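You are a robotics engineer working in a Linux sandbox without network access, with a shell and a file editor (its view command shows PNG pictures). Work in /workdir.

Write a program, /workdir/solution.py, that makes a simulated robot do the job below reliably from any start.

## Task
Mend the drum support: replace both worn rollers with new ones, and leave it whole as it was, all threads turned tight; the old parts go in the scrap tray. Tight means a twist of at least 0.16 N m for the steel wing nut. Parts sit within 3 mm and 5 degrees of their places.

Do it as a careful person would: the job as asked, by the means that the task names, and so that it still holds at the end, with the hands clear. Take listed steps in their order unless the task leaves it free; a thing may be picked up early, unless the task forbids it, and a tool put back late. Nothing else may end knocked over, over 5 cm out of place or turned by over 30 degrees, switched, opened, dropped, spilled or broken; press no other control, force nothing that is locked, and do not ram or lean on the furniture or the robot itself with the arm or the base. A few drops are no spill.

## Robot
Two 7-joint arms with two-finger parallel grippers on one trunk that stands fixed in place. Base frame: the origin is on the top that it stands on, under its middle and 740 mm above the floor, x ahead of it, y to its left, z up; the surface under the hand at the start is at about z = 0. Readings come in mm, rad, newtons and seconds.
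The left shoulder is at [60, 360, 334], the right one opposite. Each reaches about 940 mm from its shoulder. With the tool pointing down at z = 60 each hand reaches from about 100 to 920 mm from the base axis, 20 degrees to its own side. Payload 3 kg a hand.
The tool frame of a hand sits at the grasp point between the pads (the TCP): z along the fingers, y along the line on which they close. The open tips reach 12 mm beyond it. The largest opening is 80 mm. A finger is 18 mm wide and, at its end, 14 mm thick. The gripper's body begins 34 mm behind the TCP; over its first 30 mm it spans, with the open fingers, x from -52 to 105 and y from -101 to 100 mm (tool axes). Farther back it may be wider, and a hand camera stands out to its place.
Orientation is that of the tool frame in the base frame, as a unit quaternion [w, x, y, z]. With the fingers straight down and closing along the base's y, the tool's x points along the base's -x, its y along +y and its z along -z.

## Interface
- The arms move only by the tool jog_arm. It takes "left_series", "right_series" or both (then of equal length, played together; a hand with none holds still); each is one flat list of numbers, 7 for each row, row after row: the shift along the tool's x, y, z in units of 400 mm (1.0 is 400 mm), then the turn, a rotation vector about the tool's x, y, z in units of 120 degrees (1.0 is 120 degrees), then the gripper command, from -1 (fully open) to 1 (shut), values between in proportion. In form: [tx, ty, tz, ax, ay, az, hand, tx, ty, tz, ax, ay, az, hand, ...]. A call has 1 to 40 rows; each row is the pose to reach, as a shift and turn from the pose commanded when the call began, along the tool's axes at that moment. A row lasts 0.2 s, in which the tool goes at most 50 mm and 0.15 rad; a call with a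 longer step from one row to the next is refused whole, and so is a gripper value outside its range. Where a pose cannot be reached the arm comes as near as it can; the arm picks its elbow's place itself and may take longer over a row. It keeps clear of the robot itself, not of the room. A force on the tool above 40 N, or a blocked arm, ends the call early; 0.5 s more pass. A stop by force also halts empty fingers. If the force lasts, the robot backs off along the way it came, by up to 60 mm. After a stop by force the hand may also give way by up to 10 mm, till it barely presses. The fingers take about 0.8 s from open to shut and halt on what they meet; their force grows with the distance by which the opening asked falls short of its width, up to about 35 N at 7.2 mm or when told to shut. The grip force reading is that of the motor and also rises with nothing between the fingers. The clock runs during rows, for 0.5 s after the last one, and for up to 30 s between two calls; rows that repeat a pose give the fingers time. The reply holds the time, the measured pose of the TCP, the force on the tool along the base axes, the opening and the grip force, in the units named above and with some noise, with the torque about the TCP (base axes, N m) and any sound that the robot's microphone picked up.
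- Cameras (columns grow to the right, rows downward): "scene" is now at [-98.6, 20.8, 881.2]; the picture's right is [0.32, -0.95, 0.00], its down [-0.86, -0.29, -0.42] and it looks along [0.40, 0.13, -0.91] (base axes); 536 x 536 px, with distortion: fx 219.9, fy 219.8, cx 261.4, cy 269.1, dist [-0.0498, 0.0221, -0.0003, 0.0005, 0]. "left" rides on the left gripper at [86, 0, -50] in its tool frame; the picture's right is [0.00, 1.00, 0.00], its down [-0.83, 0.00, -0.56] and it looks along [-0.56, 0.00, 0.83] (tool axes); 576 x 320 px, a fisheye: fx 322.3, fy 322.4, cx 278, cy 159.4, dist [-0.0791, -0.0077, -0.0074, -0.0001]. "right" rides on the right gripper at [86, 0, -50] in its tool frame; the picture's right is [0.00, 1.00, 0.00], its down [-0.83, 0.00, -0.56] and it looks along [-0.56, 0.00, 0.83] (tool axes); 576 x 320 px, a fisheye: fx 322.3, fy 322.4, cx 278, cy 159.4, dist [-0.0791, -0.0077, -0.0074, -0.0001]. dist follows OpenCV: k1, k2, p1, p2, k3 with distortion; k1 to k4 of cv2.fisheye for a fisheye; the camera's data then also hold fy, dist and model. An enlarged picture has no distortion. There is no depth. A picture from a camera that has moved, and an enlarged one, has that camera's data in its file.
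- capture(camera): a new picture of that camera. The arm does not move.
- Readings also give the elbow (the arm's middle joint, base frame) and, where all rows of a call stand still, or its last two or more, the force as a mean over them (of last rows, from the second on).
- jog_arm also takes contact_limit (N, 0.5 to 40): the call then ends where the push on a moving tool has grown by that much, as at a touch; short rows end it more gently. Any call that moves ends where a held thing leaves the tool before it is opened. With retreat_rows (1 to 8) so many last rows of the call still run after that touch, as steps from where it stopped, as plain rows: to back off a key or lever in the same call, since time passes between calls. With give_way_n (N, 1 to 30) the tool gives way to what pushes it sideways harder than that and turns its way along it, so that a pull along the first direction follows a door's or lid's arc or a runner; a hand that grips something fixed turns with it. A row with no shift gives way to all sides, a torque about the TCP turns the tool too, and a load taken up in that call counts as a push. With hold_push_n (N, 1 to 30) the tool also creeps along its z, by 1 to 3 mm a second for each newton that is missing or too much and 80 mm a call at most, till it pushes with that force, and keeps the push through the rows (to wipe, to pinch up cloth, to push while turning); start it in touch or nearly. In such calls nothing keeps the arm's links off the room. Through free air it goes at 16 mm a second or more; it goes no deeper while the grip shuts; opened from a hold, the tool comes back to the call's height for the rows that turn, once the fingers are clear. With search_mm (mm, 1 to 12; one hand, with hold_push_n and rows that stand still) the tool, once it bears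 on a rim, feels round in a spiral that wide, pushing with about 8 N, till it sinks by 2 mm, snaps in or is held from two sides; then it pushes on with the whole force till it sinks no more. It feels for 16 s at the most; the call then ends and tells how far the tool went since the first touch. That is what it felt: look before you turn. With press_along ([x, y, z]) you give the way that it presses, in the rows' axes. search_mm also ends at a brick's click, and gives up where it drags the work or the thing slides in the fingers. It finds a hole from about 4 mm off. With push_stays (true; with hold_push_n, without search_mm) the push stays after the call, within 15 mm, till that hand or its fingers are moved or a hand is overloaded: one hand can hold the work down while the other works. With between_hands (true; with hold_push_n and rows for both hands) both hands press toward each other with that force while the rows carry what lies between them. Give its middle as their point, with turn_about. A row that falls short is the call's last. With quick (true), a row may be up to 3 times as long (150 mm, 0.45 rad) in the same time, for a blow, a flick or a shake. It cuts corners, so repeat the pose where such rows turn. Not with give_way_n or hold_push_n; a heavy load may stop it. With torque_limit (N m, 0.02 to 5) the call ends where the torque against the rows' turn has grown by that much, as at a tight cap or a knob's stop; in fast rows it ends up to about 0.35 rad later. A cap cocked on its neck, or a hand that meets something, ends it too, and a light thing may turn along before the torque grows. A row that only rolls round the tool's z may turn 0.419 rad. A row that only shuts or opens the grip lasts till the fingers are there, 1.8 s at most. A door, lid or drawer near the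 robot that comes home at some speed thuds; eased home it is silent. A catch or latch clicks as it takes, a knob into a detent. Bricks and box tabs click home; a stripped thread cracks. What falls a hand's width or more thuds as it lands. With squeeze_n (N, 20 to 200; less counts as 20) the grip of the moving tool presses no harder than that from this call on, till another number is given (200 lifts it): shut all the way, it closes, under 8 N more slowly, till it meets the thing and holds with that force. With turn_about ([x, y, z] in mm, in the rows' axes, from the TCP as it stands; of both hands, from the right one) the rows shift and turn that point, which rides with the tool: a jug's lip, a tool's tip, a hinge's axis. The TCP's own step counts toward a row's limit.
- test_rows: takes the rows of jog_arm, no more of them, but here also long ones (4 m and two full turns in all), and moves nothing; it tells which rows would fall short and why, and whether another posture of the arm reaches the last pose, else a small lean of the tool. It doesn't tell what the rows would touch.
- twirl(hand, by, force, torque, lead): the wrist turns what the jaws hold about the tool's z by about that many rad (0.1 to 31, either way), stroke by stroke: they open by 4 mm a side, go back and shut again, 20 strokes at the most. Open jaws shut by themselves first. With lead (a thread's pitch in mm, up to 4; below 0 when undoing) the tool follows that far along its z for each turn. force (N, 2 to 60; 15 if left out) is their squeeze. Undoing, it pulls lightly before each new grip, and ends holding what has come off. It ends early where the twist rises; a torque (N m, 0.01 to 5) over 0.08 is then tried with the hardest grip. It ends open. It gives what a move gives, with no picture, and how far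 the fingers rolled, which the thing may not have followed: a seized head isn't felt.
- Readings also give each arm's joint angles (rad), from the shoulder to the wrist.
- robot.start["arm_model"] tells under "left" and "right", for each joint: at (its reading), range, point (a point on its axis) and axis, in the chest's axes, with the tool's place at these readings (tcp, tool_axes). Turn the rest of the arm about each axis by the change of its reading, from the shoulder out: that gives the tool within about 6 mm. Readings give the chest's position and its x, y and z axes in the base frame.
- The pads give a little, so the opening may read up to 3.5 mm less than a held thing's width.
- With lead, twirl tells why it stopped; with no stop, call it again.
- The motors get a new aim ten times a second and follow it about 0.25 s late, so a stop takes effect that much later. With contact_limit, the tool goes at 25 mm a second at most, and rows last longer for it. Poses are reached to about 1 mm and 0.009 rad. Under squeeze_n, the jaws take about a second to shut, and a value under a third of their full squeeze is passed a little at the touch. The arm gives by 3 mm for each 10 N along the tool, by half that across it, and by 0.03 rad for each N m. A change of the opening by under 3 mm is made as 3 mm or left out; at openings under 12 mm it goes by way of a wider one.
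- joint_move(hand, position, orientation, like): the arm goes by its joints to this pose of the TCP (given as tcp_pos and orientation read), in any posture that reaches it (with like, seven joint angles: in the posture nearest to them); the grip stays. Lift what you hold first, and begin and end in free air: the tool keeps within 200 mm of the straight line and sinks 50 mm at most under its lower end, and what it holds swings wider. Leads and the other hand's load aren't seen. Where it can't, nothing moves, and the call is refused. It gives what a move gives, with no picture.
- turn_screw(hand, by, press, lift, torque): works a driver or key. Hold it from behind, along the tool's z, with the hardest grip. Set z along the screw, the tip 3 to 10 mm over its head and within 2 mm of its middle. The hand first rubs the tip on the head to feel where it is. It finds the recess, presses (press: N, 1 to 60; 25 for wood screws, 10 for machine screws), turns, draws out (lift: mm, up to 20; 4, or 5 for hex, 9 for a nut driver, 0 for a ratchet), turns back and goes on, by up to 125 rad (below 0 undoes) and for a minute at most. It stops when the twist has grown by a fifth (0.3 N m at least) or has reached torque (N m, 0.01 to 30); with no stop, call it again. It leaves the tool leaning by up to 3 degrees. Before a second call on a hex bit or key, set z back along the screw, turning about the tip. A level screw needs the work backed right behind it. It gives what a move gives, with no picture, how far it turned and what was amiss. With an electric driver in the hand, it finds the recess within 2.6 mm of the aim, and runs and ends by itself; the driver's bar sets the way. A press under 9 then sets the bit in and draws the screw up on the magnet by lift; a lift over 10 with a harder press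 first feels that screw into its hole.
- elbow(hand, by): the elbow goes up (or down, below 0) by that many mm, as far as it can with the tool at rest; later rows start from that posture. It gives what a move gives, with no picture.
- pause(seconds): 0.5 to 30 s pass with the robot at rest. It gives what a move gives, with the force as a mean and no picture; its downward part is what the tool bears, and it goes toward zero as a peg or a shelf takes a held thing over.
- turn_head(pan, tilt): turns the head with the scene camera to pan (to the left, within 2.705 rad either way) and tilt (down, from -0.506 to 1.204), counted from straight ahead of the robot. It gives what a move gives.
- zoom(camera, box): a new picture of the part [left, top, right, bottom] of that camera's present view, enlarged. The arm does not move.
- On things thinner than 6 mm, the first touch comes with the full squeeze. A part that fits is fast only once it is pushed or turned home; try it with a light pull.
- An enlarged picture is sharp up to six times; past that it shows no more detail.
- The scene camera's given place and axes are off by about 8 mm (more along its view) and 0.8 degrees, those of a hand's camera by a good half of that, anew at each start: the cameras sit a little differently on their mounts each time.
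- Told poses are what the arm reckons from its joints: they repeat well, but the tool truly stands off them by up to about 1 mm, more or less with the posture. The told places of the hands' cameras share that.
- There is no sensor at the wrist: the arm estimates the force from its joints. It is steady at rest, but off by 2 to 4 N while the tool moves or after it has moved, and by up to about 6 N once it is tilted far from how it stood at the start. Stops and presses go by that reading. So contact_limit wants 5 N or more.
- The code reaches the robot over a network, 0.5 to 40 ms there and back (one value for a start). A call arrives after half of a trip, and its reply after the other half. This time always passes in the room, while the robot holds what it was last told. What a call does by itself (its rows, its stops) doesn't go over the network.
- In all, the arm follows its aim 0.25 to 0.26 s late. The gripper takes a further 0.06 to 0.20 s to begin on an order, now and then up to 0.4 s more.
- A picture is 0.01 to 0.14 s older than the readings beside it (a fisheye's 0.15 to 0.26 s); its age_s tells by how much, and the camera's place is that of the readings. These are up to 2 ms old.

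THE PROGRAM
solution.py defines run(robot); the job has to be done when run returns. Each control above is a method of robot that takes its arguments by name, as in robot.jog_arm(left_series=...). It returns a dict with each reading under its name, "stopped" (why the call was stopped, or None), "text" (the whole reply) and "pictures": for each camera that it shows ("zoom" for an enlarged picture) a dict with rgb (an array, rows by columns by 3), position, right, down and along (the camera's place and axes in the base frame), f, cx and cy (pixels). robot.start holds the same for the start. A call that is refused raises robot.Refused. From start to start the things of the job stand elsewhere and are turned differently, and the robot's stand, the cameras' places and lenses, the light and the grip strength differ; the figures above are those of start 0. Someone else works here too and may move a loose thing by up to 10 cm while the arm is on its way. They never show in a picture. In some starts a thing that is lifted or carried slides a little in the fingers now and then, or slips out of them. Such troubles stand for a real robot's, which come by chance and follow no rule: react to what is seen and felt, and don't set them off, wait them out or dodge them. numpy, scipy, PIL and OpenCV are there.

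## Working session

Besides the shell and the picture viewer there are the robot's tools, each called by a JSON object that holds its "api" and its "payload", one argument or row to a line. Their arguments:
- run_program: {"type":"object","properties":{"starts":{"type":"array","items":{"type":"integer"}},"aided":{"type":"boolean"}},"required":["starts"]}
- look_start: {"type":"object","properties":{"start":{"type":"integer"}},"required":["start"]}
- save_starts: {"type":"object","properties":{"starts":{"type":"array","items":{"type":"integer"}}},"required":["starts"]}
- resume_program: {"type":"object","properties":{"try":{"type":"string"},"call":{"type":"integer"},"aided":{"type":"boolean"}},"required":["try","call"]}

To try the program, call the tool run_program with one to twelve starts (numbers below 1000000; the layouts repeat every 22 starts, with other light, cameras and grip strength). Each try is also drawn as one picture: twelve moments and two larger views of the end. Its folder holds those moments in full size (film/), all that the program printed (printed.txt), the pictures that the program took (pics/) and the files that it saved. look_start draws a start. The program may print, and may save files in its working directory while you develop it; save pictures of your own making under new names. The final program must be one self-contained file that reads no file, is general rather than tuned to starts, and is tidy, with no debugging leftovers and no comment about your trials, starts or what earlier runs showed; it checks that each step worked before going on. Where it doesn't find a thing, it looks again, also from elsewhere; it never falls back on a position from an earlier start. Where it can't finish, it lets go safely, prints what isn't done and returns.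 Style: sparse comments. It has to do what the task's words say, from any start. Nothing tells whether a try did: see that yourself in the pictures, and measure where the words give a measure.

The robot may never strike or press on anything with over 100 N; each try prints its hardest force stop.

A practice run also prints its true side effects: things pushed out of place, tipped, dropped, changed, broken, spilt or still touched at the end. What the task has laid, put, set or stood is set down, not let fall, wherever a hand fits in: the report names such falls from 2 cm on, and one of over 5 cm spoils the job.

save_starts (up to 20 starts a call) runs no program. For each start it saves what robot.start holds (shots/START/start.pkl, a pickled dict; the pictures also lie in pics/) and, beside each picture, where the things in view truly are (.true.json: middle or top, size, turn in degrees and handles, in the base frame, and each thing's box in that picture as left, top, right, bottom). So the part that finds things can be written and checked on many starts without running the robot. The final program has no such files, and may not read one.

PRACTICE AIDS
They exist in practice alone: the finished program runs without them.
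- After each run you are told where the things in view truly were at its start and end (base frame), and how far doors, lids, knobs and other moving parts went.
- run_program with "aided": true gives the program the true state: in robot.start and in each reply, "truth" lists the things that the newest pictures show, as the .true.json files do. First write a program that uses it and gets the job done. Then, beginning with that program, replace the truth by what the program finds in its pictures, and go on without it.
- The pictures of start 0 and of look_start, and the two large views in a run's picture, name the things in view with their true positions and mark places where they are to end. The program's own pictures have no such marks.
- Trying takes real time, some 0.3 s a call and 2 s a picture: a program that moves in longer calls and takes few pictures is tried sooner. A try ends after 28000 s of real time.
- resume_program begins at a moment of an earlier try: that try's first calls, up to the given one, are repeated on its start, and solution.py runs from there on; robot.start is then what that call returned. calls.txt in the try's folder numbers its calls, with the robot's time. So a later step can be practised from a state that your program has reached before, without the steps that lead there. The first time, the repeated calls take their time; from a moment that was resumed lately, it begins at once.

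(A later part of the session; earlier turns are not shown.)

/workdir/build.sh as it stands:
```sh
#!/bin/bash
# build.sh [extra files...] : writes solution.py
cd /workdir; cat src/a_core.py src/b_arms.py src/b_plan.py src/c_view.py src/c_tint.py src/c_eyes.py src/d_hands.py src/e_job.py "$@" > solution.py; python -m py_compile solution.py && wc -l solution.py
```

```bash
cd /workdir; grep -B10 -A8 "passed its limit" runs/051_start26/trace.txt | grep -v examine | cut -c1-170; echo; grep -B12 -A14 "passed its limit" runs/051_start34/trace.txt | grep -v examine| cut -c1-170; sed -n 594,604p runs/051_start34/calls.txt; echo; grep -A60 "^807 Setback" runs/051_start33/trace.txt | grep -v examine | cut -c1-150
```

```text
  closed 662 left [366.07, -25.75, 23.01, -0.8, -0.35] 18.6
  lower 669 0.1
  inspect 685 True [231.8, 31.6, 9.0] tilt 0 err [-0.2, -1.4, 0.0] true tilt 0 post None
685 Next: fit the sleeve
  spot 689 True 0.7 0.98 [232.0, 31.6, 9.0] tilt 0 err [0.0, -1.4, 0.0] true tilt 0
  spot 691 True 0.72 0.98 [231.8, 31.3, 9.0] tilt 0 err [-0.2, -1.7, 0.0] true tilt 0
  closed 694 left [231.79, 31.33, 15.0, 0.5, 0.0] 20.2
  held 699 0.71 [-0.1, 0.0, -0.0] [314.6, 150.8, 128.9] tilt 0 err [-0.4, -0.2, -0.1] true tilt 0
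  lower 703 21.6
  stop 704 stopped in row 3 (left hand): the force on the tool passed its limit at 40 N (the readings are from after the stop); the commanded pose is now the mea
  lower 706 -2.2
709 Next: fit the tie bar
  spot 713 True 0.66 0.89 [734.2, 453.5, 10.0] tilt 0 err [0.2, -1.5, 0.0] true tilt 0
  spot 715 True 0.64 0.89 [734.3, 454.3, 10.0] tilt 0 err [0.3, -0.7, 0.0] true tilt 0
  closed 718 left [734.34, 454.28, 19.0, 0.78, 0.0] 5.9
  held 722 0.54 [-0.6, 0.0, -0.3] [378.1, 214.1, 125.8] tilt 0 err [-0.9, -0.9, -0.2] true tilt 0
  lower 724 0.3
727 Next: fit the wing nut

549 Next: fit the sleeve
  closed 555 right [605.59, -169.91, 21.07, -2.44, 0.8] 18.8
  lower 563 0.1
  inspect 576 True [583.7, -320.6, 9.0] tilt 0 err [-0.3, 0.4, 0.0] true tilt 0 post None
576 Next: fit the sleeve
  spot 580 True 0.71 0.98 [584.1, -320.9, 9.0] tilt 0 err [0.1, 0.1, 0.0] true tilt 0
  spot 582 True 0.77 0.74 [584.4, -320.7, 9.0] tilt 0 err [0.4, 0.3, 0.0] true tilt 0
  closed 585 right [584.37, -320.67, 15.0, 2.85, 0.0] 20.0
  held 589 0.74 [0.1, -0.1, 0.4] [449.4, -286.4, 129.3] tilt 0 err [0.4, 0.6, 0.3] true tilt 0
  lower 591 -0.5
594 Next: fit the tie bar
  stop 599 stopped in row 12 (right hand): the force on the tool passed its limit at 40 N (the readings are from after the stop); the commanded pose is now the m
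  DRAG 603 True right
603 Next: find the tie bar
  inspect 625 True [373.0, -318.9, 10.0] tilt 0 err [0.0, 0.1, 0.0] true tilt 0 post None
625 Next: fit the tie bar
  closed 632 right [369.82, -315.72, 21.6, 2.36, 0.6] 5.6
  lower 639 0.7
  inspect 653 True [409.2, -495.5, 10.0] tilt 0 err [0.2, 0.5, 0.0] true tilt 0 post None
653 Next: fit the tie bar
  spot 657 True 0.69 0.88 [409.0, -495.2, 10.0] tilt 0 err [-0.0, 0.8, 0.0] true tilt 0
  spot 659 True 0.7 0.97 [408.8, -495.7, 10.0] tilt 0 err [-0.2, 0.3, 0.0] true tilt 0
  closed 662 right [408.79, -495.68, 19.0, -0.78, 0.0] 6.0
594 1010.7 s jog_arm
595 1013.3 s elbow
596 1013.3 s test_rows
597 1017.8 s jog_arm
598 1019.5 s jog_arm
599 1022.3 s jog_arm
600 1024.8 s jog_arm
601 1025.5 s jog_arm
602 1026.6 s jog_arm
603 1028.0 s jog_arm
604 1029.2 s elbow

807 Setback: the wing nut slipped out of the left hand
809 Next: find the wing nut
  inspect 833 True [557.0, 542.1, 8.2] tilt 127 err [-1.0, -0.9, 0.2] true tilt 127 post None
833 Next: stand the wing nut on the table
  closed 839 left [554.57, 540.69, 16.12, 0.51, 0.3] 42.0
  lower 847 -0.4
  inspect 861 True [567.7, 276.6, 10.3] tilt 91 err [-0.3, -0.4, 0.3] true tilt 90 post None
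861 Next: stand the wing nut on the table
867 Setback: the jaws missed the wing nut
869 Next: find the wing nut
  inspect 891 True [535.3, 277.7, 11.0] tilt 0 err [-0.7, -0.3, -0.0] true tilt 0 post None
891 Next: fit the wing nut
  spot 895 True 0.58 0.85 [535.4, 277.8, 11.0] tilt 0 err [-0.6, -0.2, -0.0] true tilt 0
  spot 897 True 0.59 0.66 [535.1, 277.7, 11.0] tilt 0 err [-0.9, -0.3, -0.0] true tilt 0
  closed 900 left [535.07, 277.68, 14.5, -2.96, 0.0] 19.5
  held 906 0.49 [-1.6, 0.1, -3.1] [404.3, 242.9, 128.3] tilt 0 err [-0.7, -0.1, -0.7] true tilt 0
  lower 908 0.2
  torque 0.39 0.13 stopped in row 17 
  tight at 959 80.91
959 Next: fit the wing nut
  closed 964 left [515.25, 355.23, 19.0, -1.07, 0.0] 29.4
  lower 971 0.4
  inspect 985 True [550.9, 274.1, 11.0] tilt 0 err [-1.1, 0.1, -0.0] true tilt 0 post None
985 Next: fit the wing nut
  spot 988 True 0.54 0.83 [551.1, 274.2, 11.0] tilt 0 err [-0.9, 0.2, -0.0] true tilt 0
  spot 990 True 0.57 0.67 [551.4, 273.9, 11.0] tilt 0 err [-0.6, -0.1, -0.0] true tilt 0
  closed 993 left [551.36, 273.92, 14.5, 0.81, 0.0] 19.5
  held 997 0.48 [-0.0, -0.3, -0.8] [278.2, 116.3, 130.7] tilt 0 err [0.2, -0.7, -0.3] true tilt 0
  lower 999 0.5
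  torque 0.07 0.11 stopped in row 13 
  tight at 1050 80.91
1050 Next: check the work
  whole 1057 True 0.55 0.83
  tray 1060 True 0.51 [493.0, 425.2] 24.8
  spot 1061 True 0.71 0.94 [461.4, 410.3, 19.0] tilt 0 err [-0.6, -0.7, 0.0] true tilt 0
  tray 1065 True 0.52 [493.0, 425.3] 24.8
  spot 1066 True 0.72 0.93 [519.6, 438.0, 19.0] tilt 0 err [-1.4, -1.0, 0.0] true tilt 0
1066 The drum support is mended.
```

```bash
cd /workdir; (python dev/mock2.py 1100 22 0.04 2>&1 | cut -c1-220 | grep -v " OK " ; echo mock done); ./build.sh dev/trace.py dev/corners.py
```

```text
1108 base 8 FAIL there is no room on the table for the tie bar calls 322 9s left ('tie bar', [322.0, 292.0, 10.0], 0) 
mock done
2409 solution.py
```

{"api": "run_program", "payload": {
  "starts": [36,37,39,43,27,29],
  "aided": true
}}

```text
start 36: the program ran to its end; ended at 1614 s after 991 calls; force stops 1, the hardest at 40 N; side effects: none; picture: runs/054_start36/film.png
truly, at the start (base frame, mm): new roller middle [173.0, 204.0, 15.0], turned -4.0 degrees; new roller middle [405.0, -191.0, 15.0], turned 85.0 degrees; tie bar middle [315.0, 270.0, 86.0], turned -90.0 degrees; idler pulley middle [360.0, 270.0, 37.0], turned -90.0 degrees; steel wing nut middle [315.0, 360.0, 92.0], turned -90.0 degrees; steel wing nut middle [315.0, 180.0, 92.0], turned -90.0 degrees; pulley clip middle [360.0, 270.0, 52.0], turned -90.0 degrees; worn roller middle [315.0, 360.0, 43.0], turned -90.0 degrees; worn roller middle [315.0, 180.0, 43.0], turned -90.0 degrees; drum scrap top [437.0, 561.0, 4.0], turned -81.0 degrees; scrap tray middle [437.0, 561.0, 18.0], turned -81.0 degrees; drum support leaflet middle [609.0, 195.0, 133.0], turned -97.0 degrees
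truly, at the end (base frame, mm): new roller middle [315.0, 361.0, 43.0], turned -3.0 degrees; spacer sleeve middle [315.0, 360.0, 67.0], turned 156.0 degrees; new roller middle [315.0, 180.0, 43.0], turned -87.0 degrees; spacer sleeve middle [315.0, 180.0, 67.0], turned -138.0 degrees; tie bar middle [315.0, 270.0, 86.0], turned -90.0 degrees; idler pulley middle [360.0, 270.0, 37.0], turned -90.0 degrees; steel wing nut middle [315.0, 360.0, 92.0], turned 89.0 degrees; steel wing nut middle [315.0, 180.0, 92.0], turned -91.0 degrees; pulley clip middle [360.0, 270.0, 52.0], turned -90.0 degrees; worn roller middle [432.0, 595.0, 19.0], turned 164.0 degrees; worn roller middle [442.0, 530.0, 19.0], turned 137.0 degrees; drum scrap top [438.0, 562.0, 4.0], turned -81.0 degrees
147 Setback: cornered
280 Setback: cornered
397 Setback: cornered
438 Setback: cornered
476 Setback: cornered
754 Setback: the sleeve slipped out of the right hand
988 The drum support is mended.

start 37: the program ran to its end; ended at 2019 s after 1253 calls; force stops 0; side effects: none; picture: runs/054_start37/film.png
truly, at the start (base frame, mm): new roller middle [147.0, 19.0, 15.0], turned -137.0 degrees; spacer sleeve middle [407.0, 244.0, 67.0], turned -135.0 degrees; new roller middle [187.0, 236.0, 15.0], turned 124.0 degrees; spacer sleeve middle [279.0, 117.0, 67.0], turned -135.0 degrees; tie bar middle [343.0, 180.0, 86.0], turned -135.0 degrees; idler pulley middle [375.0, 148.0, 37.0], turned -135.0 degrees; steel wing nut middle [407.0, 244.0, 92.0], turned -135.0 degrees; steel wing nut middle [279.0, 117.0, 92.0], turned -135.0 degrees; pulley clip middle [375.0, 148.0, 52.0], turned -135.0 degrees; worn roller middle [407.0, 244.0, 43.0], turned -135.0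 degrees; worn roller middle [279.0, 117.0, 43.0], turned -135.0 degrees; drum scrap top [578.0, 401.0, 4.0], turned -126.0 degrees; drum support leaflet middle [582.0, 46.0, 133.0], turned -119.0 degrees; scrap tray middle [578.0, 401.0, 18.0], turned -126.0 degrees
truly, at the end (base frame, mm): new roller middle [407.0, 244.0, 43.0], turned -137.0 degrees; spacer sleeve middle [406.0, 245.0, 67.0], turned -121.0 degrees; new roller middle [279.0, 117.0, 43.0], turned -135.0 degrees; tie bar middle [342.0, 181.0, 86.0], turned -135.0 degrees; idler pulley middle [375.0, 148.0, 37.0], turned -135.0 degrees; steel wing nut middle [407.0, 244.0, 92.0], turned 44.0 degrees; steel wing nut middle [279.0, 117.0, 92.0], turned 27.0 degrees; pulley clip middle [375.0, 148.0, 52.0], turned -135.0 degrees; worn roller middle [557.0, 371.0, 19.0], turned 157.0 degrees; worn roller middle [595.0, 424.0, 19.0], turned 164.0 degrees; drum scrap top [578.0, 401.0, 4.0], turned -126.0 degrees
129 Setback: cornered
227 Setback: cornered
308 Setback: cornered
478 Setback: cornered
569 Setback: the left arm fell short of a pose
611 Setback: the sleeve slipped out of the left hand
664 Setback: the left arm fell short of a pose
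713 Setback: cornered
858 Setback: the new roller is slipping out of the left hand
900 Setback: the right arm finds no way to its next place
1119 Setback: the wing nut slipped out of the left hand
1250 The drum support is mended.

start 39: the program ran to its end; ended at 1482 s after 1000 calls; force stops 0; side effects: pressed on porch walls with the arm or base; picture: runs/054_start39/film.png
truly, at the start (base frame, mm): new roller middle [224.0, 232.0, 15.0], turned -91.0 degrees; spacer sleeve middle [407.0, 244.0, 67.0], turned -135.0 degrees; new roller middle [238.0, 18.0, 15.0], turned -45.0 degrees; spacer sleeve middle [279.0, 117.0, 67.0], turned -135.0 degrees; tie bar middle [343.0, 180.0, 86.0], turned -135.0 degrees; idler pulley middle [375.0, 148.0, 37.0], turned -135.0 degrees; steel wing nut middle [407.0, 244.0, 92.0], turned -135.0 degrees; steel wing nut middle [279.0, 117.0, 92.0], turned -135.0 degrees; pulley clip middle [375.0, 148.0, 52.0], turned -135.0 degrees; worn roller middle [407.0, 244.0, 43.0], turned -135.0 degrees; worn roller middle [279.0, 117.0, 43.0], turned -135.0 degrees; drum scrap top [652.0, 353.0, 4.0], turned -151.0 degrees; drum support leaflet middle [519.0, -9.0, 133.0], turned -135.0 degrees; scrap tray middle [652.0, 353.0, 18.0], turned -151.0 degrees
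truly, at the end (base frame, mm): new roller middle [279.0, 116.0, 43.0], turned -6.0 degrees; spacer sleeve middle [406.0, 244.0, 67.0], turned 124.0 degrees; new roller middle [406.0, 243.0, 43.0], turned -40.0 degrees; tie bar middle [343.0, 180.0, 86.0], turned -135.0 degrees; idler pulley middle [375.0, 148.0, 37.0], turned -135.0 degrees; steel wing nut middle [407.0, 244.0, 92.0], turned -136.0 degrees; steel wing nut middle [279.0, 117.0, 92.0], turned -137.0 degrees; pulley clip middle [375.0, 148.0, 52.0], turned -135.0 degrees; worn roller middle [622.0, 335.0, 19.0], turned -80.0 degrees; worn roller middle [677.0, 367.0, 19.0], turned -172.0 degrees; drum scrap top [653.0, 353.0, 4.0], turned -151.0 degrees
130 Setback: cornered
261 Setback: cornered
319 Setback: cornered
428 Setback: the new roller is not where it was
534 Setback: the right arm was stopped on its way: stopped in row 9 (right hand): the arm was blocked (upper arm on something outside); the commanded pose is now the measured one
630 Setback: the sleeve slipped out of the left hand
804 Setback: the wing nut slipped out of the left hand
997 The drum support is mended.

start 43: the program ran to its end; ended at 1422 s after 866 calls; force stops 0; side effects: none; picture: runs/054_start43/film.png
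truly, at the start (base frame, mm): new roller middle [308.0, -332.0, 15.0], turned 139.0 degrees; spacer sleeve middle [322.0, -159.0, 67.0], turned -45.0 degrees; new roller middle [615.0, -396.0, 15.0], turned 85.0 degrees; spacer sleeve middle [449.0, -286.0, 67.0], turned -45.0 degrees; tie bar middle [385.0, -223.0, 86.0], turned -45.0 degrees; idler pulley middle [417.0, -191.0, 37.0], turned -45.0 degrees; steel wing nut middle [322.0, -159.0, 92.0], turned -45.0 degrees; steel wing nut middle [449.0, -286.0, 92.0], turned -45.0 degrees; pulley clip middle [417.0, -191.0, 52.0], turned -45.0 degrees; worn roller middle [322.0, -159.0, 43.0], turned -45.0 degrees; worn roller middle [449.0, -286.0, 43.0], turned -45.0 degrees; drum scrap top [200.0, -1.0, 4.0], turned -9.0 degrees; drum support leaflet middle [669.0, -113.0, 133.0], turned -55.0 degrees
truly, at the end (base frame, mm): new roller middle [322.0, -159.0, 43.0], turned 139.0 degrees; spacer sleeve middle [321.0, -159.0, 67.0], turned 11.0 degrees; new roller middle [449.0, -287.0, 43.0], turned 85.0 degrees; tie bar middle [386.0, -223.0, 86.0], turned -45.0 degrees; idler pulley middle [417.0, -191.0, 37.0], turned -45.0 degrees; steel wing nut middle [322.0, -159.0, 92.0], turned -46.0 degrees; steel wing nut middle [449.0, -286.0, 92.0], turned 134.0 degrees; pulley clip middle [417.0, -191.0, 52.0], turned -45.0 degrees; worn roller middle [235.0, -6.0, 19.0], turned -38.0 degrees; worn roller middle [171.0, 3.0, 19.0], turned -122.0 degrees; drum scrap top [200.0, -1.0, 4.0], turned -9.0 degrees
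135 Setback: cornered
253 Setback: cornered
316 Setback: cornered
363 Setback: cornered
398 Setback: cornered
862 The drum support is mended.

start 27: the program ran to its end; ended at 2005 s after 1263 calls; force stops 0; side effects: none; picture: runs/054_start27/film.png
truly, at the start (base frame, mm): new roller middle [171.0, 253.0, 15.0], turned 57.0 degrees; spacer sleeve middle [407.0, 244.0, 67.0], turned -135.0 degrees; new roller middle [134.0, -14.0, 15.0], turned 23.0 degrees; spacer sleeve middle [279.0, 117.0, 67.0], turned -135.0 degrees; tie bar middle [343.0, 180.0, 86.0], turned -135.0 degrees; idler pulley middle [375.0, 148.0, 37.0], turned -135.0 degrees; steel wing nut middle [407.0, 244.0, 92.0], turned -135.0 degrees; steel wing nut middle [279.0, 117.0, 92.0], turned -135.0 degrees; pulley clip middle [375.0, 148.0, 52.0], turned -135.0 degrees; worn roller middle [407.0, 244.0, 43.0], turned -135.0 degrees; worn roller middle [279.0, 117.0, 43.0], turned -135.0 degrees; drum scrap top [583.0, 432.0, 4.0], turned -129.0 degrees; drum support leaflet middle [543.0, -1.0, 133.0], turned -133.0 degrees; scrap tray middle [583.0, 432.0, 18.0], turned -129.0 degrees
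truly, at the end (base frame, mm): new roller middle [407.0, 245.0, 43.0], turned 34.0 degrees; spacer sleeve middle [406.0, 243.0, 67.0], turned 5.0 degrees; new roller middle [279.0, 117.0, 43.0], turned 17.0 degrees; tie bar middle [344.0, 181.0, 86.0], turned -135.0 degrees; idler pulley middle [375.0, 148.0, 37.0], turned -135.0 degrees; steel wing nut middle [407.0, 244.0, 92.0], turned -136.0 degrees; steel wing nut middle [279.0, 117.0, 92.0], turned -136.0 degrees; pulley clip middle [375.0, 148.0, 52.0], turned -135.0 degrees; worn roller middle [559.0, 403.0, 19.0], turned 10.0 degrees; worn roller middle [602.0, 456.0, 19.0], turned 18.0 degrees; drum scrap top [583.0, 432.0, 4.0], turned -129.0 degrees
217 Setback: cornered
256 Setback: cornered
311 Setback: cornered
388 Setback: cornered
458 Setback: cornered
1260 The drum support is mended.

start 29: the program ran to its end; ended at 1699 s after 1055 calls; force stops 1, the hardest at 40 N; side effects: none; picture: runs/054_start29/film.png
truly, at the start (base frame, mm): new roller middle [185.0, -38.0, 15.0], turned -175.0 degrees; spacer sleeve middle [407.0, 244.0, 67.0], turned -135.0 degrees; new roller middle [133.0, 59.0, 15.0], turned 107.0 degrees; spacer sleeve middle [279.0, 117.0, 67.0], turned -135.0 degrees; tie bar middle [343.0, 180.0, 86.0], turned -135.0 degrees; idler pulley middle [375.0, 148.0, 37.0], turned -135.0 degrees; steel wing nut middle [407.0, 244.0, 92.0], turned -135.0 degrees; steel wing nut middle [279.0, 117.0, 92.0], turned -135.0 degrees; pulley clip middle [375.0, 148.0, 52.0], turned -135.0 degrees; worn roller middle [407.0, 244.0, 43.0], turned -135.0 degrees; worn roller middle [279.0, 117.0, 43.0], turned -135.0 degrees; drum scrap top [595.0,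 331.0, 4.0], turned -133.0 degrees; drum support leaflet middle [601.0, 19.0, 133.0], turned -123.0 degrees; scrap tray middle [595.0, 331.0, 18.0], turned -133.0 degrees
truly, at the end (base frame, mm): new roller middle [407.0, 244.0, 43.0], turned -175.0 degrees; spacer sleeve middle [407.0, 243.0, 67.0], turned 128.0 degrees; new roller middle [280.0, 117.0, 43.0], turned 107.0 degrees; spacer sleeve middle [279.0, 116.0, 67.0], turned -138.0 degrees; tie bar middle [343.0, 181.0, 86.0], turned -135.0 degrees; idler pulley middle [375.0, 148.0, 37.0], turned -135.0 degrees; steel wing nut middle [407.0, 244.0, 92.0], turned -13.0 degrees; steel wing nut middle [279.0, 117.0, 92.0], turned 43.0 degrees; pulley clip middle [375.0, 148.0, 52.0], turned -135.0 degrees; worn roller middle [577.0, 310.0, 19.0], turned -149.0 degrees; worn roller middle [622.0, 357.0, 19.0], turned -42.0 degrees; drum scrap top [601.0, 335.0, 4.0], turned -134.0 degrees
126 Setback: cornered
221 Setback: cornered
273 Setback: cornered
331 Setback: cornered
372 Setback: the worn roller slipped out of the left hand
498 Setback: cornered
841 Setback: the wing nut is slipping out of the left hand
1051 The drum support is mended.
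```

```bash
cd /workdir; grep -v "examine" runs/054_start39/trace.txt | awk '{n=$2; if ($1 ~ /^[0-9]+$/) n=$1; if (n+0>=425 && n+0<=580) print}' | cut -c1-200; sed -n 522,545p runs/054_start39/calls.txt; echo; grep -h swing runs/054_*/trace.txt | awk '$6>150' | cut -c1-170
```

```text
  spot 426 True 0.69 0.9 [223.0, 230.7, 15.0] tilt 0 err [-1.0, -1.3, 0.0] true tilt 0
  spot 428 False 0.04 0.0 [223.0, 230.7, 15.0] tilt 0 err [91.0, 3.7, 0.0] true tilt 0
428 Setback: the new roller is not where it was
430 Next: find the new roller
  swing 434 left 3 -> 80 elbow [34.0, 482.0, 636.0] pose [297.3, 171.4, 200.2, -3.8, 0.0] j [1.1, -0.6, -0.5, 3.0, -0.4, 0.7, -2.9]
  test 447 right hand would fall short: row 5, 6 (row 5: the arm would meet the other arm; short by 28.0 mm and 0.052 rad; no clear posture reaches the last pose from here
  test 448 right hand would fall short: row 6, 7 (row 6: the arm would meet the other arm; short by 28.0 mm and 0.035 rad; no clear posture reaches the last pose from here
  test 449 right hand would fall short: row 5, 6 (row 5: the arm would meet the other arm; short by 25.0 mm and 0.07 rad; no clear posture reaches the last pose from here;
  test 450 right hand would fall short: row 6, 7 (row 6: the arm would meet the other arm; short by 24.0 mm and 0.227 rad; no clear posture reaches the last pose from here
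  test 451 right hand would fall short: row 5, 6 (row 5: the arm would meet the other arm; short by 26.0 mm and 0.087 rad; no clear posture reaches the last pose from here
  test 452 right hand would fall short: row 5, 6 (row 5: the arm would meet the other arm; short by 28.0 mm and 0.035 rad; no clear posture reaches the last pose from here
  test 453 right hand would fall short: row 5, 6 (row 5: the arm would meet the other arm; short by 56.0 mm and 0.14 rad; no clear posture reaches the last pose from here;
  test 454 right hand would fall short: row 5, 6 (row 5: the arm would meet the other arm; short by 57.0 mm and 0.192 rad; no clear posture reaches the last pose from here
  test 455 right hand would fall short: row 4, 5 (row 4: the arm would meet the other arm; short by 9.0 mm and 0.017 rad; no clear posture reaches the last pose from here;
  test 456 right hand would fall short: row 5, 6 (row 5: the arm would meet the other arm; short by 9.0 mm and 0.017 rad; no clear posture reaches the last pose from here;
  test 457 right hand would fall short: row 5, 6 (row 5: the arm would meet the other arm; short by 56.0 mm and 0.122 rad; no clear posture reaches the last pose from here
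  test 458 right hand would fall short: row 5, 6 (row 5: the arm would meet the other arm; short by 55.0 mm and 0.175 rad; no clear posture reaches the last pose from here
  test 459 right hand would fall short: row 5, 6 (row 5: the arm would meet the other arm; short by 18.0 mm and 0.052 rad; no clear posture reaches the last pose from here
  test 460 right hand would fall short: row 5, 6 (row 5: the arm would meet the other arm; short by 18.0 mm and 0.035 rad; no clear posture reaches the last pose from here
  test 461 right hand would fall short: row 5, 6 (row 5: the arm would meet the other arm; short by 35.0 mm and 0.07 rad; no clear posture reaches the last pose from here;
  test 462 right hand would fall short: row 5, 6 (row 5: the arm would meet the other arm; short by 36.0 mm and 0.122 rad; no clear posture reaches the last pose from here
  test 463 right hand would fall short: row 5, 6 (row 5: the arm would meet the other arm; short by 28.0 mm and 0.052 rad; no clear posture reaches the last pose from here
  test 464 right hand would fall short: row 5, 6 (row 5: the arm would meet the other arm; short by 30.0 mm and 0.122 rad; no clear posture reaches the last pose from here
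  test 465 right hand would fall short: row 5, 6 (row 5: the arm would meet the other arm; short by 25.0 mm and 0.07 rad; no clear posture reaches the last pose from here;
  test 466 right hand would fall short: row 5, 6 (row 5: the arm would meet the other arm; short by 25.0 mm and 0.052 rad; no clear posture reaches the last pose from here
  test 467 right hand would fall short: row 5, 6 (row 5: the arm would meet the other arm; short by 26.0 mm and 0.087 rad; no clear posture reaches the last pose from here
  test 468 right hand would fall short: row 5, 6 (row 5: the arm would meet the other arm; short by 25.0 mm and 0.087 rad; no clear posture reaches the last pose from here
  test 469 right hand would fall short: row 5, 6 (row 5: the arm would meet the other arm; short by 56.0 mm and 0.14 rad; no clear posture reaches the last pose from here;
  test 470 right hand would fall short: row 5, 6 (row 5: the arm would meet the other arm; short by 54.0 mm and 0.105 rad; no clear posture reaches the last pose from here
  test 471 right hand would fall short: row 4, 5 (row 4: the arm would meet the other arm; short by 9.0 mm and 0.017 rad; no clear posture reaches the last pose from here;
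  test 472 right hand would fall short: row 4, 5 (row 4: the arm would meet the other arm; short by 9.0 mm and 0.0 rad; no clear posture reaches the last pose from here; i
  test 473 right hand would fall short: row 5, 6 (row 5: the arm would meet the other arm; short by 56.0 mm and 0.122 rad; no clear posture reaches the last pose from here
  test 474 right hand would fall short: row 5, 6 (row 5: the arm would meet the other arm; short by 57.0 mm and 0.244 rad; no clear posture reaches the last pose from here
  test 475 right hand would fall short: row 5, 6 (row 5: the arm would meet the other arm; short by 18.0 mm and 0.052 rad; no clear posture reaches the last pose from here
  test 476 right hand would fall short: row 5, 6 (row 5: the arm would meet the other arm; short by 17.0 mm and 0.017 rad; no clear posture reaches the last pose from here
  test 477 right hand would fall short: row 5, 6 (row 5: the arm would meet the other arm; short by 35.0 mm and 0.07 rad; no clear posture reaches the last pose from here;
  test 478 right hand would fall short: row 5, 6 (row 5: the arm would meet the other arm; short by 34.0 mm and 0.035 rad; no clear posture reaches the last pose from here
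  inspect 478 False [223.0, 230.7, 15.0] tilt 0 err [91.0, 3.7, 0.0] true tilt 0 post None
  test 479 right hand would fall short: row 5, 6 (row 5: the arm would meet the other arm; short by 29.0 mm and 0.052 rad; no clear posture reaches the last pose from here
  test 480 right hand would fall short: row 5, 6 (row 5: the arm would meet the other arm; short by 29.0 mm and 0.07 rad; no clear posture reaches the last pose from here;
  test 481 right hand would fall short: row 5, 6 (row 5: the arm would meet the other arm; short by 25.0 mm and 0.07 rad; no clear posture reaches the last pose from here;
  test 482 right hand would fall short: row 5, 6 (row 5: the arm would meet the other arm; short by 28.0 mm and 0.017 rad; no clear posture reaches the last pose from here
  test 483 right hand would fall short: row 5, 6 (row 5: the arm would meet the other arm; short by 27.0 mm and 0.087 rad; no clear posture reaches the last pose from here
  test 484 right hand would fall short: row 5, 6 (row 5: the arm would meet the other arm; short by 27.0 mm and 0.105 rad; no clear posture reaches the last pose from here
  test 485 right hand would fall short: row 5, 6 (row 5: the arm would meet the other arm; short by 56.0 mm and 0.14 rad; no clear posture reaches the last pose from here;
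  test 486 right hand would fall short: row 5, 6 (row 5: the arm would meet the other arm; short by 55.0 mm and 0.087 rad; no clear posture reaches the last pose from here
  test 487 right hand would fall short: row 4, 5 (row 4: the arm would meet the other arm; short by 11.0 mm and 0.017 rad; no clear posture reaches the last pose from here
  test 488 right hand would fall short: row 5, 6 (row 5: the arm would meet the other arm; short by 10.0 mm and 0.035 rad; no clear posture reaches the last pose from here
  test 489 right hand would fall short: row 5, 6 (row 5: the arm would meet the other arm; short by 56.0 mm and 0.122 rad; no clear posture reaches the last pose from here
  test 490 right hand would fall short: row 5, 6 (row 5: the arm would meet the other arm; short by 57.0 mm and 0.122 rad; no clear posture reaches the last pose from here
  test 491 right hand would fall short: row 5, 6 (row 5: the arm would meet the other arm; short by 18.0 mm and 0.052 rad; no clear posture reaches the last pose from here
  test 492 right hand would fall short: row 5, 6 (row 5: the arm would meet the other arm; short by 18.0 mm and 0.14 rad; no clear posture reaches the last pose from here;
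  test 493 right hand would fall short: row 4, 5 (row 4: the arm would meet the other arm; short by 16.0 mm and 0.052 rad; no clear posture reaches the last pose from here
  test 494 right hand would fall short: row 5, 6 (row 5: the arm would meet the other arm; short by 14.0 mm and 0.035 rad; no clear posture reaches the last pose from here
  test 495 right hand would fall short: row 5, 6 (row 5: the arm would meet the other arm; short by 29.0 mm and 0.052 rad; no clear posture reaches the last pose from here
  test 496 right hand would fall short: row 5, 6 (row 5: the arm would meet the other arm; short by 29.0 mm and 0.07 rad; no clear posture reaches the last pose from here;
  test 497 right hand would fall short: row 5, 6 (row 5: the arm would meet the other arm; short by 25.0 mm and 0.07 rad; no clear posture reaches the last pose from here;
  test 498 right hand would fall short: row 5, 6 (row 5: the arm would meet the other arm; short by 24.0 mm and 0.052 rad; no clear posture reaches the last pose from here
  test 499 right hand would fall short: row 5, 6 (row 5: the arm would meet the other arm; short by 27.0 mm and 0.087 rad; no clear posture reaches the last pose from here
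  test 500 right hand would fall short: row 5, 6 (row 5: the arm would meet the other arm; short by 27.0 mm and 0.017 rad; no clear posture reaches the last pose from here
  test 501 right hand would fall short: row 5, 6 (row 5: the arm would meet the other arm; short by 56.0 mm and 0.14 rad; no clear posture reaches the last pose from here;
  test 502 right hand would fall short: row 5, 6 (row 5: the arm would meet the other arm; short by 56.0 mm and 0.07 rad; no clear posture reaches the last pose from here;
  test 503 right hand would fall short: row 4, 5 (row 4: the arm would meet the other arm; short by 11.0 mm and 0.017 rad; no clear posture reaches the last pose from here
  test 504 right hand would fall short: row 5, 6 (row 5: the arm would meet the other arm; short by 8.0 mm and 0.07 rad; no clear posture reaches the last pose from here; 
  test 505 right hand would fall short: row 5, 6 (row 5: the arm would meet the other arm; short by 56.0 mm and 0.122 rad; no clear posture reaches the last pose from here
  test 506 right hand would fall short: row 5, 6 (row 5: the arm would meet the other arm; short by 56.0 mm and 0.244 rad; no clear posture reaches the last pose from here
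  test 507 right hand would fall short: row 5, 6 (row 5: the arm would meet the other arm; short by 18.0 mm and 0.052 rad; no clear posture reaches the last pose from here
  test 508 right hand would fall short: row 5, 6 (row 5: the arm would meet the other arm; short by 18.0 mm and 0.0 rad; no clear posture reaches the last pose from here; 
  test 509 right hand would fall short: row 4, 5 (row 4: the arm would meet the other arm; short by 16.0 mm and 0.052 rad; no clear posture reaches the last pose from here
  test 510 right hand would fall short: row 5, 6 (row 5: the arm would meet the other arm; short by 14.0 mm and 0.122 rad; no clear posture reaches the last pose from here
  inspect 510 False [223.0, 230.7, 15.0] tilt 0 err [91.0, 3.7, 0.0] true tilt 0 post None
  inspect 523 False [223.0, 230.7, 15.0] tilt 0 err [91.0, 3.7, 0.0] true tilt 0 post None
  stop 534 stopped in row 9 (right hand): the arm was blocked (upper arm on something outside); the commanded pose is now the measured one
534 Setback: the right arm was stopped on its way: stopped in row 9 (right hand): the arm was blocked (upper arm on something outside); the commanded pose is now the measured one
534 Next: find the new roller
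  test 551 right hand would fall short: row 1, 2 (row 1: the arm would meet the other arm; short by 22.0 mm and 0.0 rad; no clear posture reaches the last pose from here; 
  test 552 right hand would fall short: row 2, 3 (row 2: the arm would meet the other arm; short by 23.0 mm and 0.157 rad; no clear posture reaches the last pose from here
  test 553 right hand would fall short: row 1, 2 (row 1: the arm would meet the other arm; short by 24.0 mm and 0.07 rad; no clear posture reaches the last pose from here;
  test 554 right hand would fall short: row 2, 3 (row 2: the arm would meet the other arm; short by 23.0 mm and 0.105 rad; no clear posture reaches the last pose from here
  test 555 right hand would fall short: row 1, 2 (row 1: the arm would meet the other arm; short by 33.0 mm and 0.192 rad; no clear posture reaches the last pose from here
  test 556 right hand would fall short: row 2, 3 (row 2: the arm would meet the other arm; short by 28.0 mm and 0.105 rad; no clear posture reaches the last pose from here
  test 557 right hand would fall short: row 1, 2 (row 1: the arm would meet the other arm; short by 51.0 mm and 0.14 rad; no clear posture reaches the last pose from here;
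  test 558 right hand would fall short: row 2, 3 (row 2: the arm would meet the other arm; short by 50.0 mm and 0.052 rad; no clear posture reaches the last pose from here
  test 559 right hand would fall short: row 1, 2 (row 1: the arm would meet the other arm; short by 51.0 mm and 0.0 rad; no clear posture reaches the last pose from here; 
  test 560 right hand would fall short: row 2, 3 (row 2: the arm would meet the other arm; short by 48.0 mm and 0.07 rad; no clear posture reaches the last pose from here;
  test 561 right hand would fall short: row 1, 2 (row 1: the arm would meet the other arm; short by 18.0 mm and 0.0 rad; no clear posture reaches the last pose from here; 
  test 562 right hand would fall short: row 2, 3 (row 2: the arm would meet the other arm; short by 15.0 mm and 0.017 rad; no clear posture reaches the last pose from here
  test 563 right hand would fall short: row 1, 2 (row 1: the arm would meet the other arm; short by 15.0 mm and 0.0 rad; no clear posture reaches the last pose from here; 
  test 564 right hand would fall short: row 2, 3 (row 2: the arm would meet the other arm; short by 15.0 mm and 0.017 rad; no clear posture reaches the last pose from here
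  test 565 right hand would fall short: row 1, 2 (row 1: the arm would meet the other arm; short by 8.0 mm and 0.035 rad; no clear posture reaches the last pose from here;
  test 566 right hand would fall short: row 2, 3 (row 2: the arm would meet the other arm; short by 8.0 mm and 0.035 rad; no clear posture reaches the last pose from here;
  test 570 right hand would fall short: row 5, 6 (row 5: the arm would meet the other arm; short by 24.0 mm and 0.052 rad; no clear posture reaches the last pose from here
  test 571 right hand would fall short: row 5, 6 (row 5: the arm would meet the other arm; short by 23.0 mm and 0.087 rad; no clear posture reaches the last pose from here
  test 572 right hand would fall short: row 5, 6 (row 5: the arm would meet the other arm; short by 19.0 mm and 0.052 rad; no clear posture reaches the last pose from here
  test 573 right hand would fall short: row 5, 6 (row 5: the arm would meet the other arm; short by 19.0 mm and 0.035 rad; no clear posture reaches the last pose from here
  test 574 right hand would fall short: row 5, 6 (row 5: the arm would meet the other arm; short by 19.0 mm and 0.07 rad; no clear posture reaches the last pose from here;
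  test 575 right hand would fall short: row 5, 6 (row 5: the arm would meet the other arm; short by 19.0 mm and 0.035 rad; no clear posture reaches the last pose from here
  test 576 right hand would fall short: row 5, 6 (row 5: the arm would meet the other arm; short by 49.0 mm and 0.122 rad; no clear posture reaches the last pose from here
  test 577 right hand would fall short: row 5, 6 (row 5: the arm would meet the other arm; short by 46.0 mm and 0.244 rad; no clear posture reaches the last pose from here
  test 578 right hand would fall short: row 5, 6 (row 5: the arm would meet the other arm; short by 49.0 mm and 0.105 rad; no clear posture reaches the last pose from here
  test 579 right hand would fall short: row 5, 6 (row 5: the arm would meet the other arm; short by 49.0 mm and 0.122 rad; no clear posture reaches the last pose from here
522 747.8 s elbow
523 747.8 s zoom
524 749.7 s elbow
525 749.7 s test_rows
526 752.0 s jog_arm
527 754.4 s jog_arm
528 754.4 s capture
529 754.4 s zoom
530 754.5 s zoom
531 754.5 s zoom
532 754.6 s zoom
533 757.2 s test_rows
534 760.5 s jog_arm
535 760.7 s test_rows
536 763.0 s jog_arm
537 765.3 s jog_arm
538 766.2 s elbow
539 766.2 s capture
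540 767.2 s elbow
541 767.2 s test_rows
542 770.2 s jog_arm
543 771.0 s elbow
544 773.9 s jog_arm
545 775.0 s elbow

  swing 597 left 22 -> 224 elbow [235.0, 498.0, 573.0] pose [424.7, 113.0, 134.6, -1.8, -0.3] j [-1.0, 0.7, 1.4, 2.6, -0.7, 0.5, -0.8]
  swing 483 left 18 -> 261 elbow [-67.0, 157.0, 556.0] pose [358.6, 258.8, 160.0, -1.6, 0.5] j [2.5, 0.8, -1.7, 2.8, 0.5, 0.8, -1.5]
  swing 505 left 120 -> 228 elbow [-130.0, 230.0, 566.0] pose [314.0, 194.7, 200.0, -3.4, -0.0] j [2.9, 0.9, -2.1, 2.9, 0.9, 1.0, -3.5]
  swing 510 left 228 -> 383 elbow [-192.0, 171.0, 421.0] pose [287.3, 163.1, 199.9, -1.5, 0.0] j [2.7, 1.4, -1.9, 2.9, 1.2, 1.5, -1.6]
  swing 511 left 383 -> 307 elbow [-179.0, 210.0, 499.0] pose [287.7, 163.1, 200.3, -1.5, 0.0] j [2.9, 1.1, -2.0, 2.9, 1.1, 1.2, -1.5]
  swing 512 left 307 -> 413 elbow [-215.0, 191.0, 385.0] pose [260.3, 132.8, 199.7, 0.5, -0.0] j [2.8, 1.5, -1.9, 2.9, 1.3, 1.6, 0.5]
  swing 517 left 402 -> 336 elbow [-175.0, 177.0, 469.0] pose [300.5, 183.1, 200.2, -0.7, -0.0] j [2.7, 1.2, -1.9, 2.9, 1.1, 1.3, -0.9]
  swing 518 left 336 -> 270 elbow [-158.0, 217.0, 530.0] pose [300.7, 183.1, 200.2, -0.7, -0.0] j [2.8, 1.0, -2.0, 2.9, 1.0, 1.1, -0.8]
  swing 520 left 260 -> 171 elbow [-87.0, 246.0, 602.0] pose [340.5, 233.0, 200.0, -1.9, 0.0] j [2.8, 0.7, -2.3, 2.9, 0.7, 0.9, -2.0]
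  swing 529 left 145 -> 266 elbow [-99.0, 177.0, 553.0] pose [317.8, 169.6, 134.8, -0.7, 0.0] j [2.6, 0.8, -1.7, 2.9, 1.2, 0.9, -0.9]
  swing 531 left 146 -> 273 elbow [-104.0, 175.0, 547.0] pose [317.6, 169.3, 135.4, 0.9, 0.0] j [2.6, 0.9, -1.7, 2.9, 1.2, 0.9, 0.7]
  swing 542 left 136 -> 202 elbow [-69.0, 217.0, 598.0] pose [309.0, 152.9, 134.8, -1.3, 0.0] j [2.7, 0.6, -1.8, 2.9, 1.0, 0.7, -1.3]
  swing 569 left 41 -> 216 elbow [291.0, 139.0, 402.0] pose [183.3, -101.4, 15.3, -1.7, 0.8] j [0.5, 1.2, 1.0, 1.7, -1.0, 1.8, 0.3]
  swing 577 left 51 -> 155 elbow [249.0, 121.0, 453.0] pose [183.0, -101.8, 16.6, -1.7, 0.8] j [0.7, 1.0, 0.8, 1.8, -0.8, 1.6, 0.2]
  swing 584 left 38 -> 178 elbow [266.0, 128.0, 435.0] pose [183.4, -101.6, 15.5, -1.7, 0.8] j [0.6, 1.1, 0.9, 1.7, -0.9, 1.7, 0.2]
  swing 593 left 28 -> 196 elbow [279.0, 134.0, 420.0] pose [183.4, -101.4, 15.5, -1.7, 0.8] j [0.6, 1.1, 1.0, 1.7, -0.9, 1.7, 0.3]
  swing 601 left 55 -> 162 elbow [254.0, 124.0, 448.0] pose [183.6, -100.9, 17.5, -1.7, 0.8] j [0.7, 1.0, 0.8, 1.8, -0.8, 1.6, 0.2]
  swing 602 right 98 -> 186 elbow [258.0, -162.0, 501.0] pose [133.7, 224.9, 62.3, -1.1, 0.7] j [0.5, 0.9, 1.0, 2.2, 1.0, -0.2, 1.2]
```

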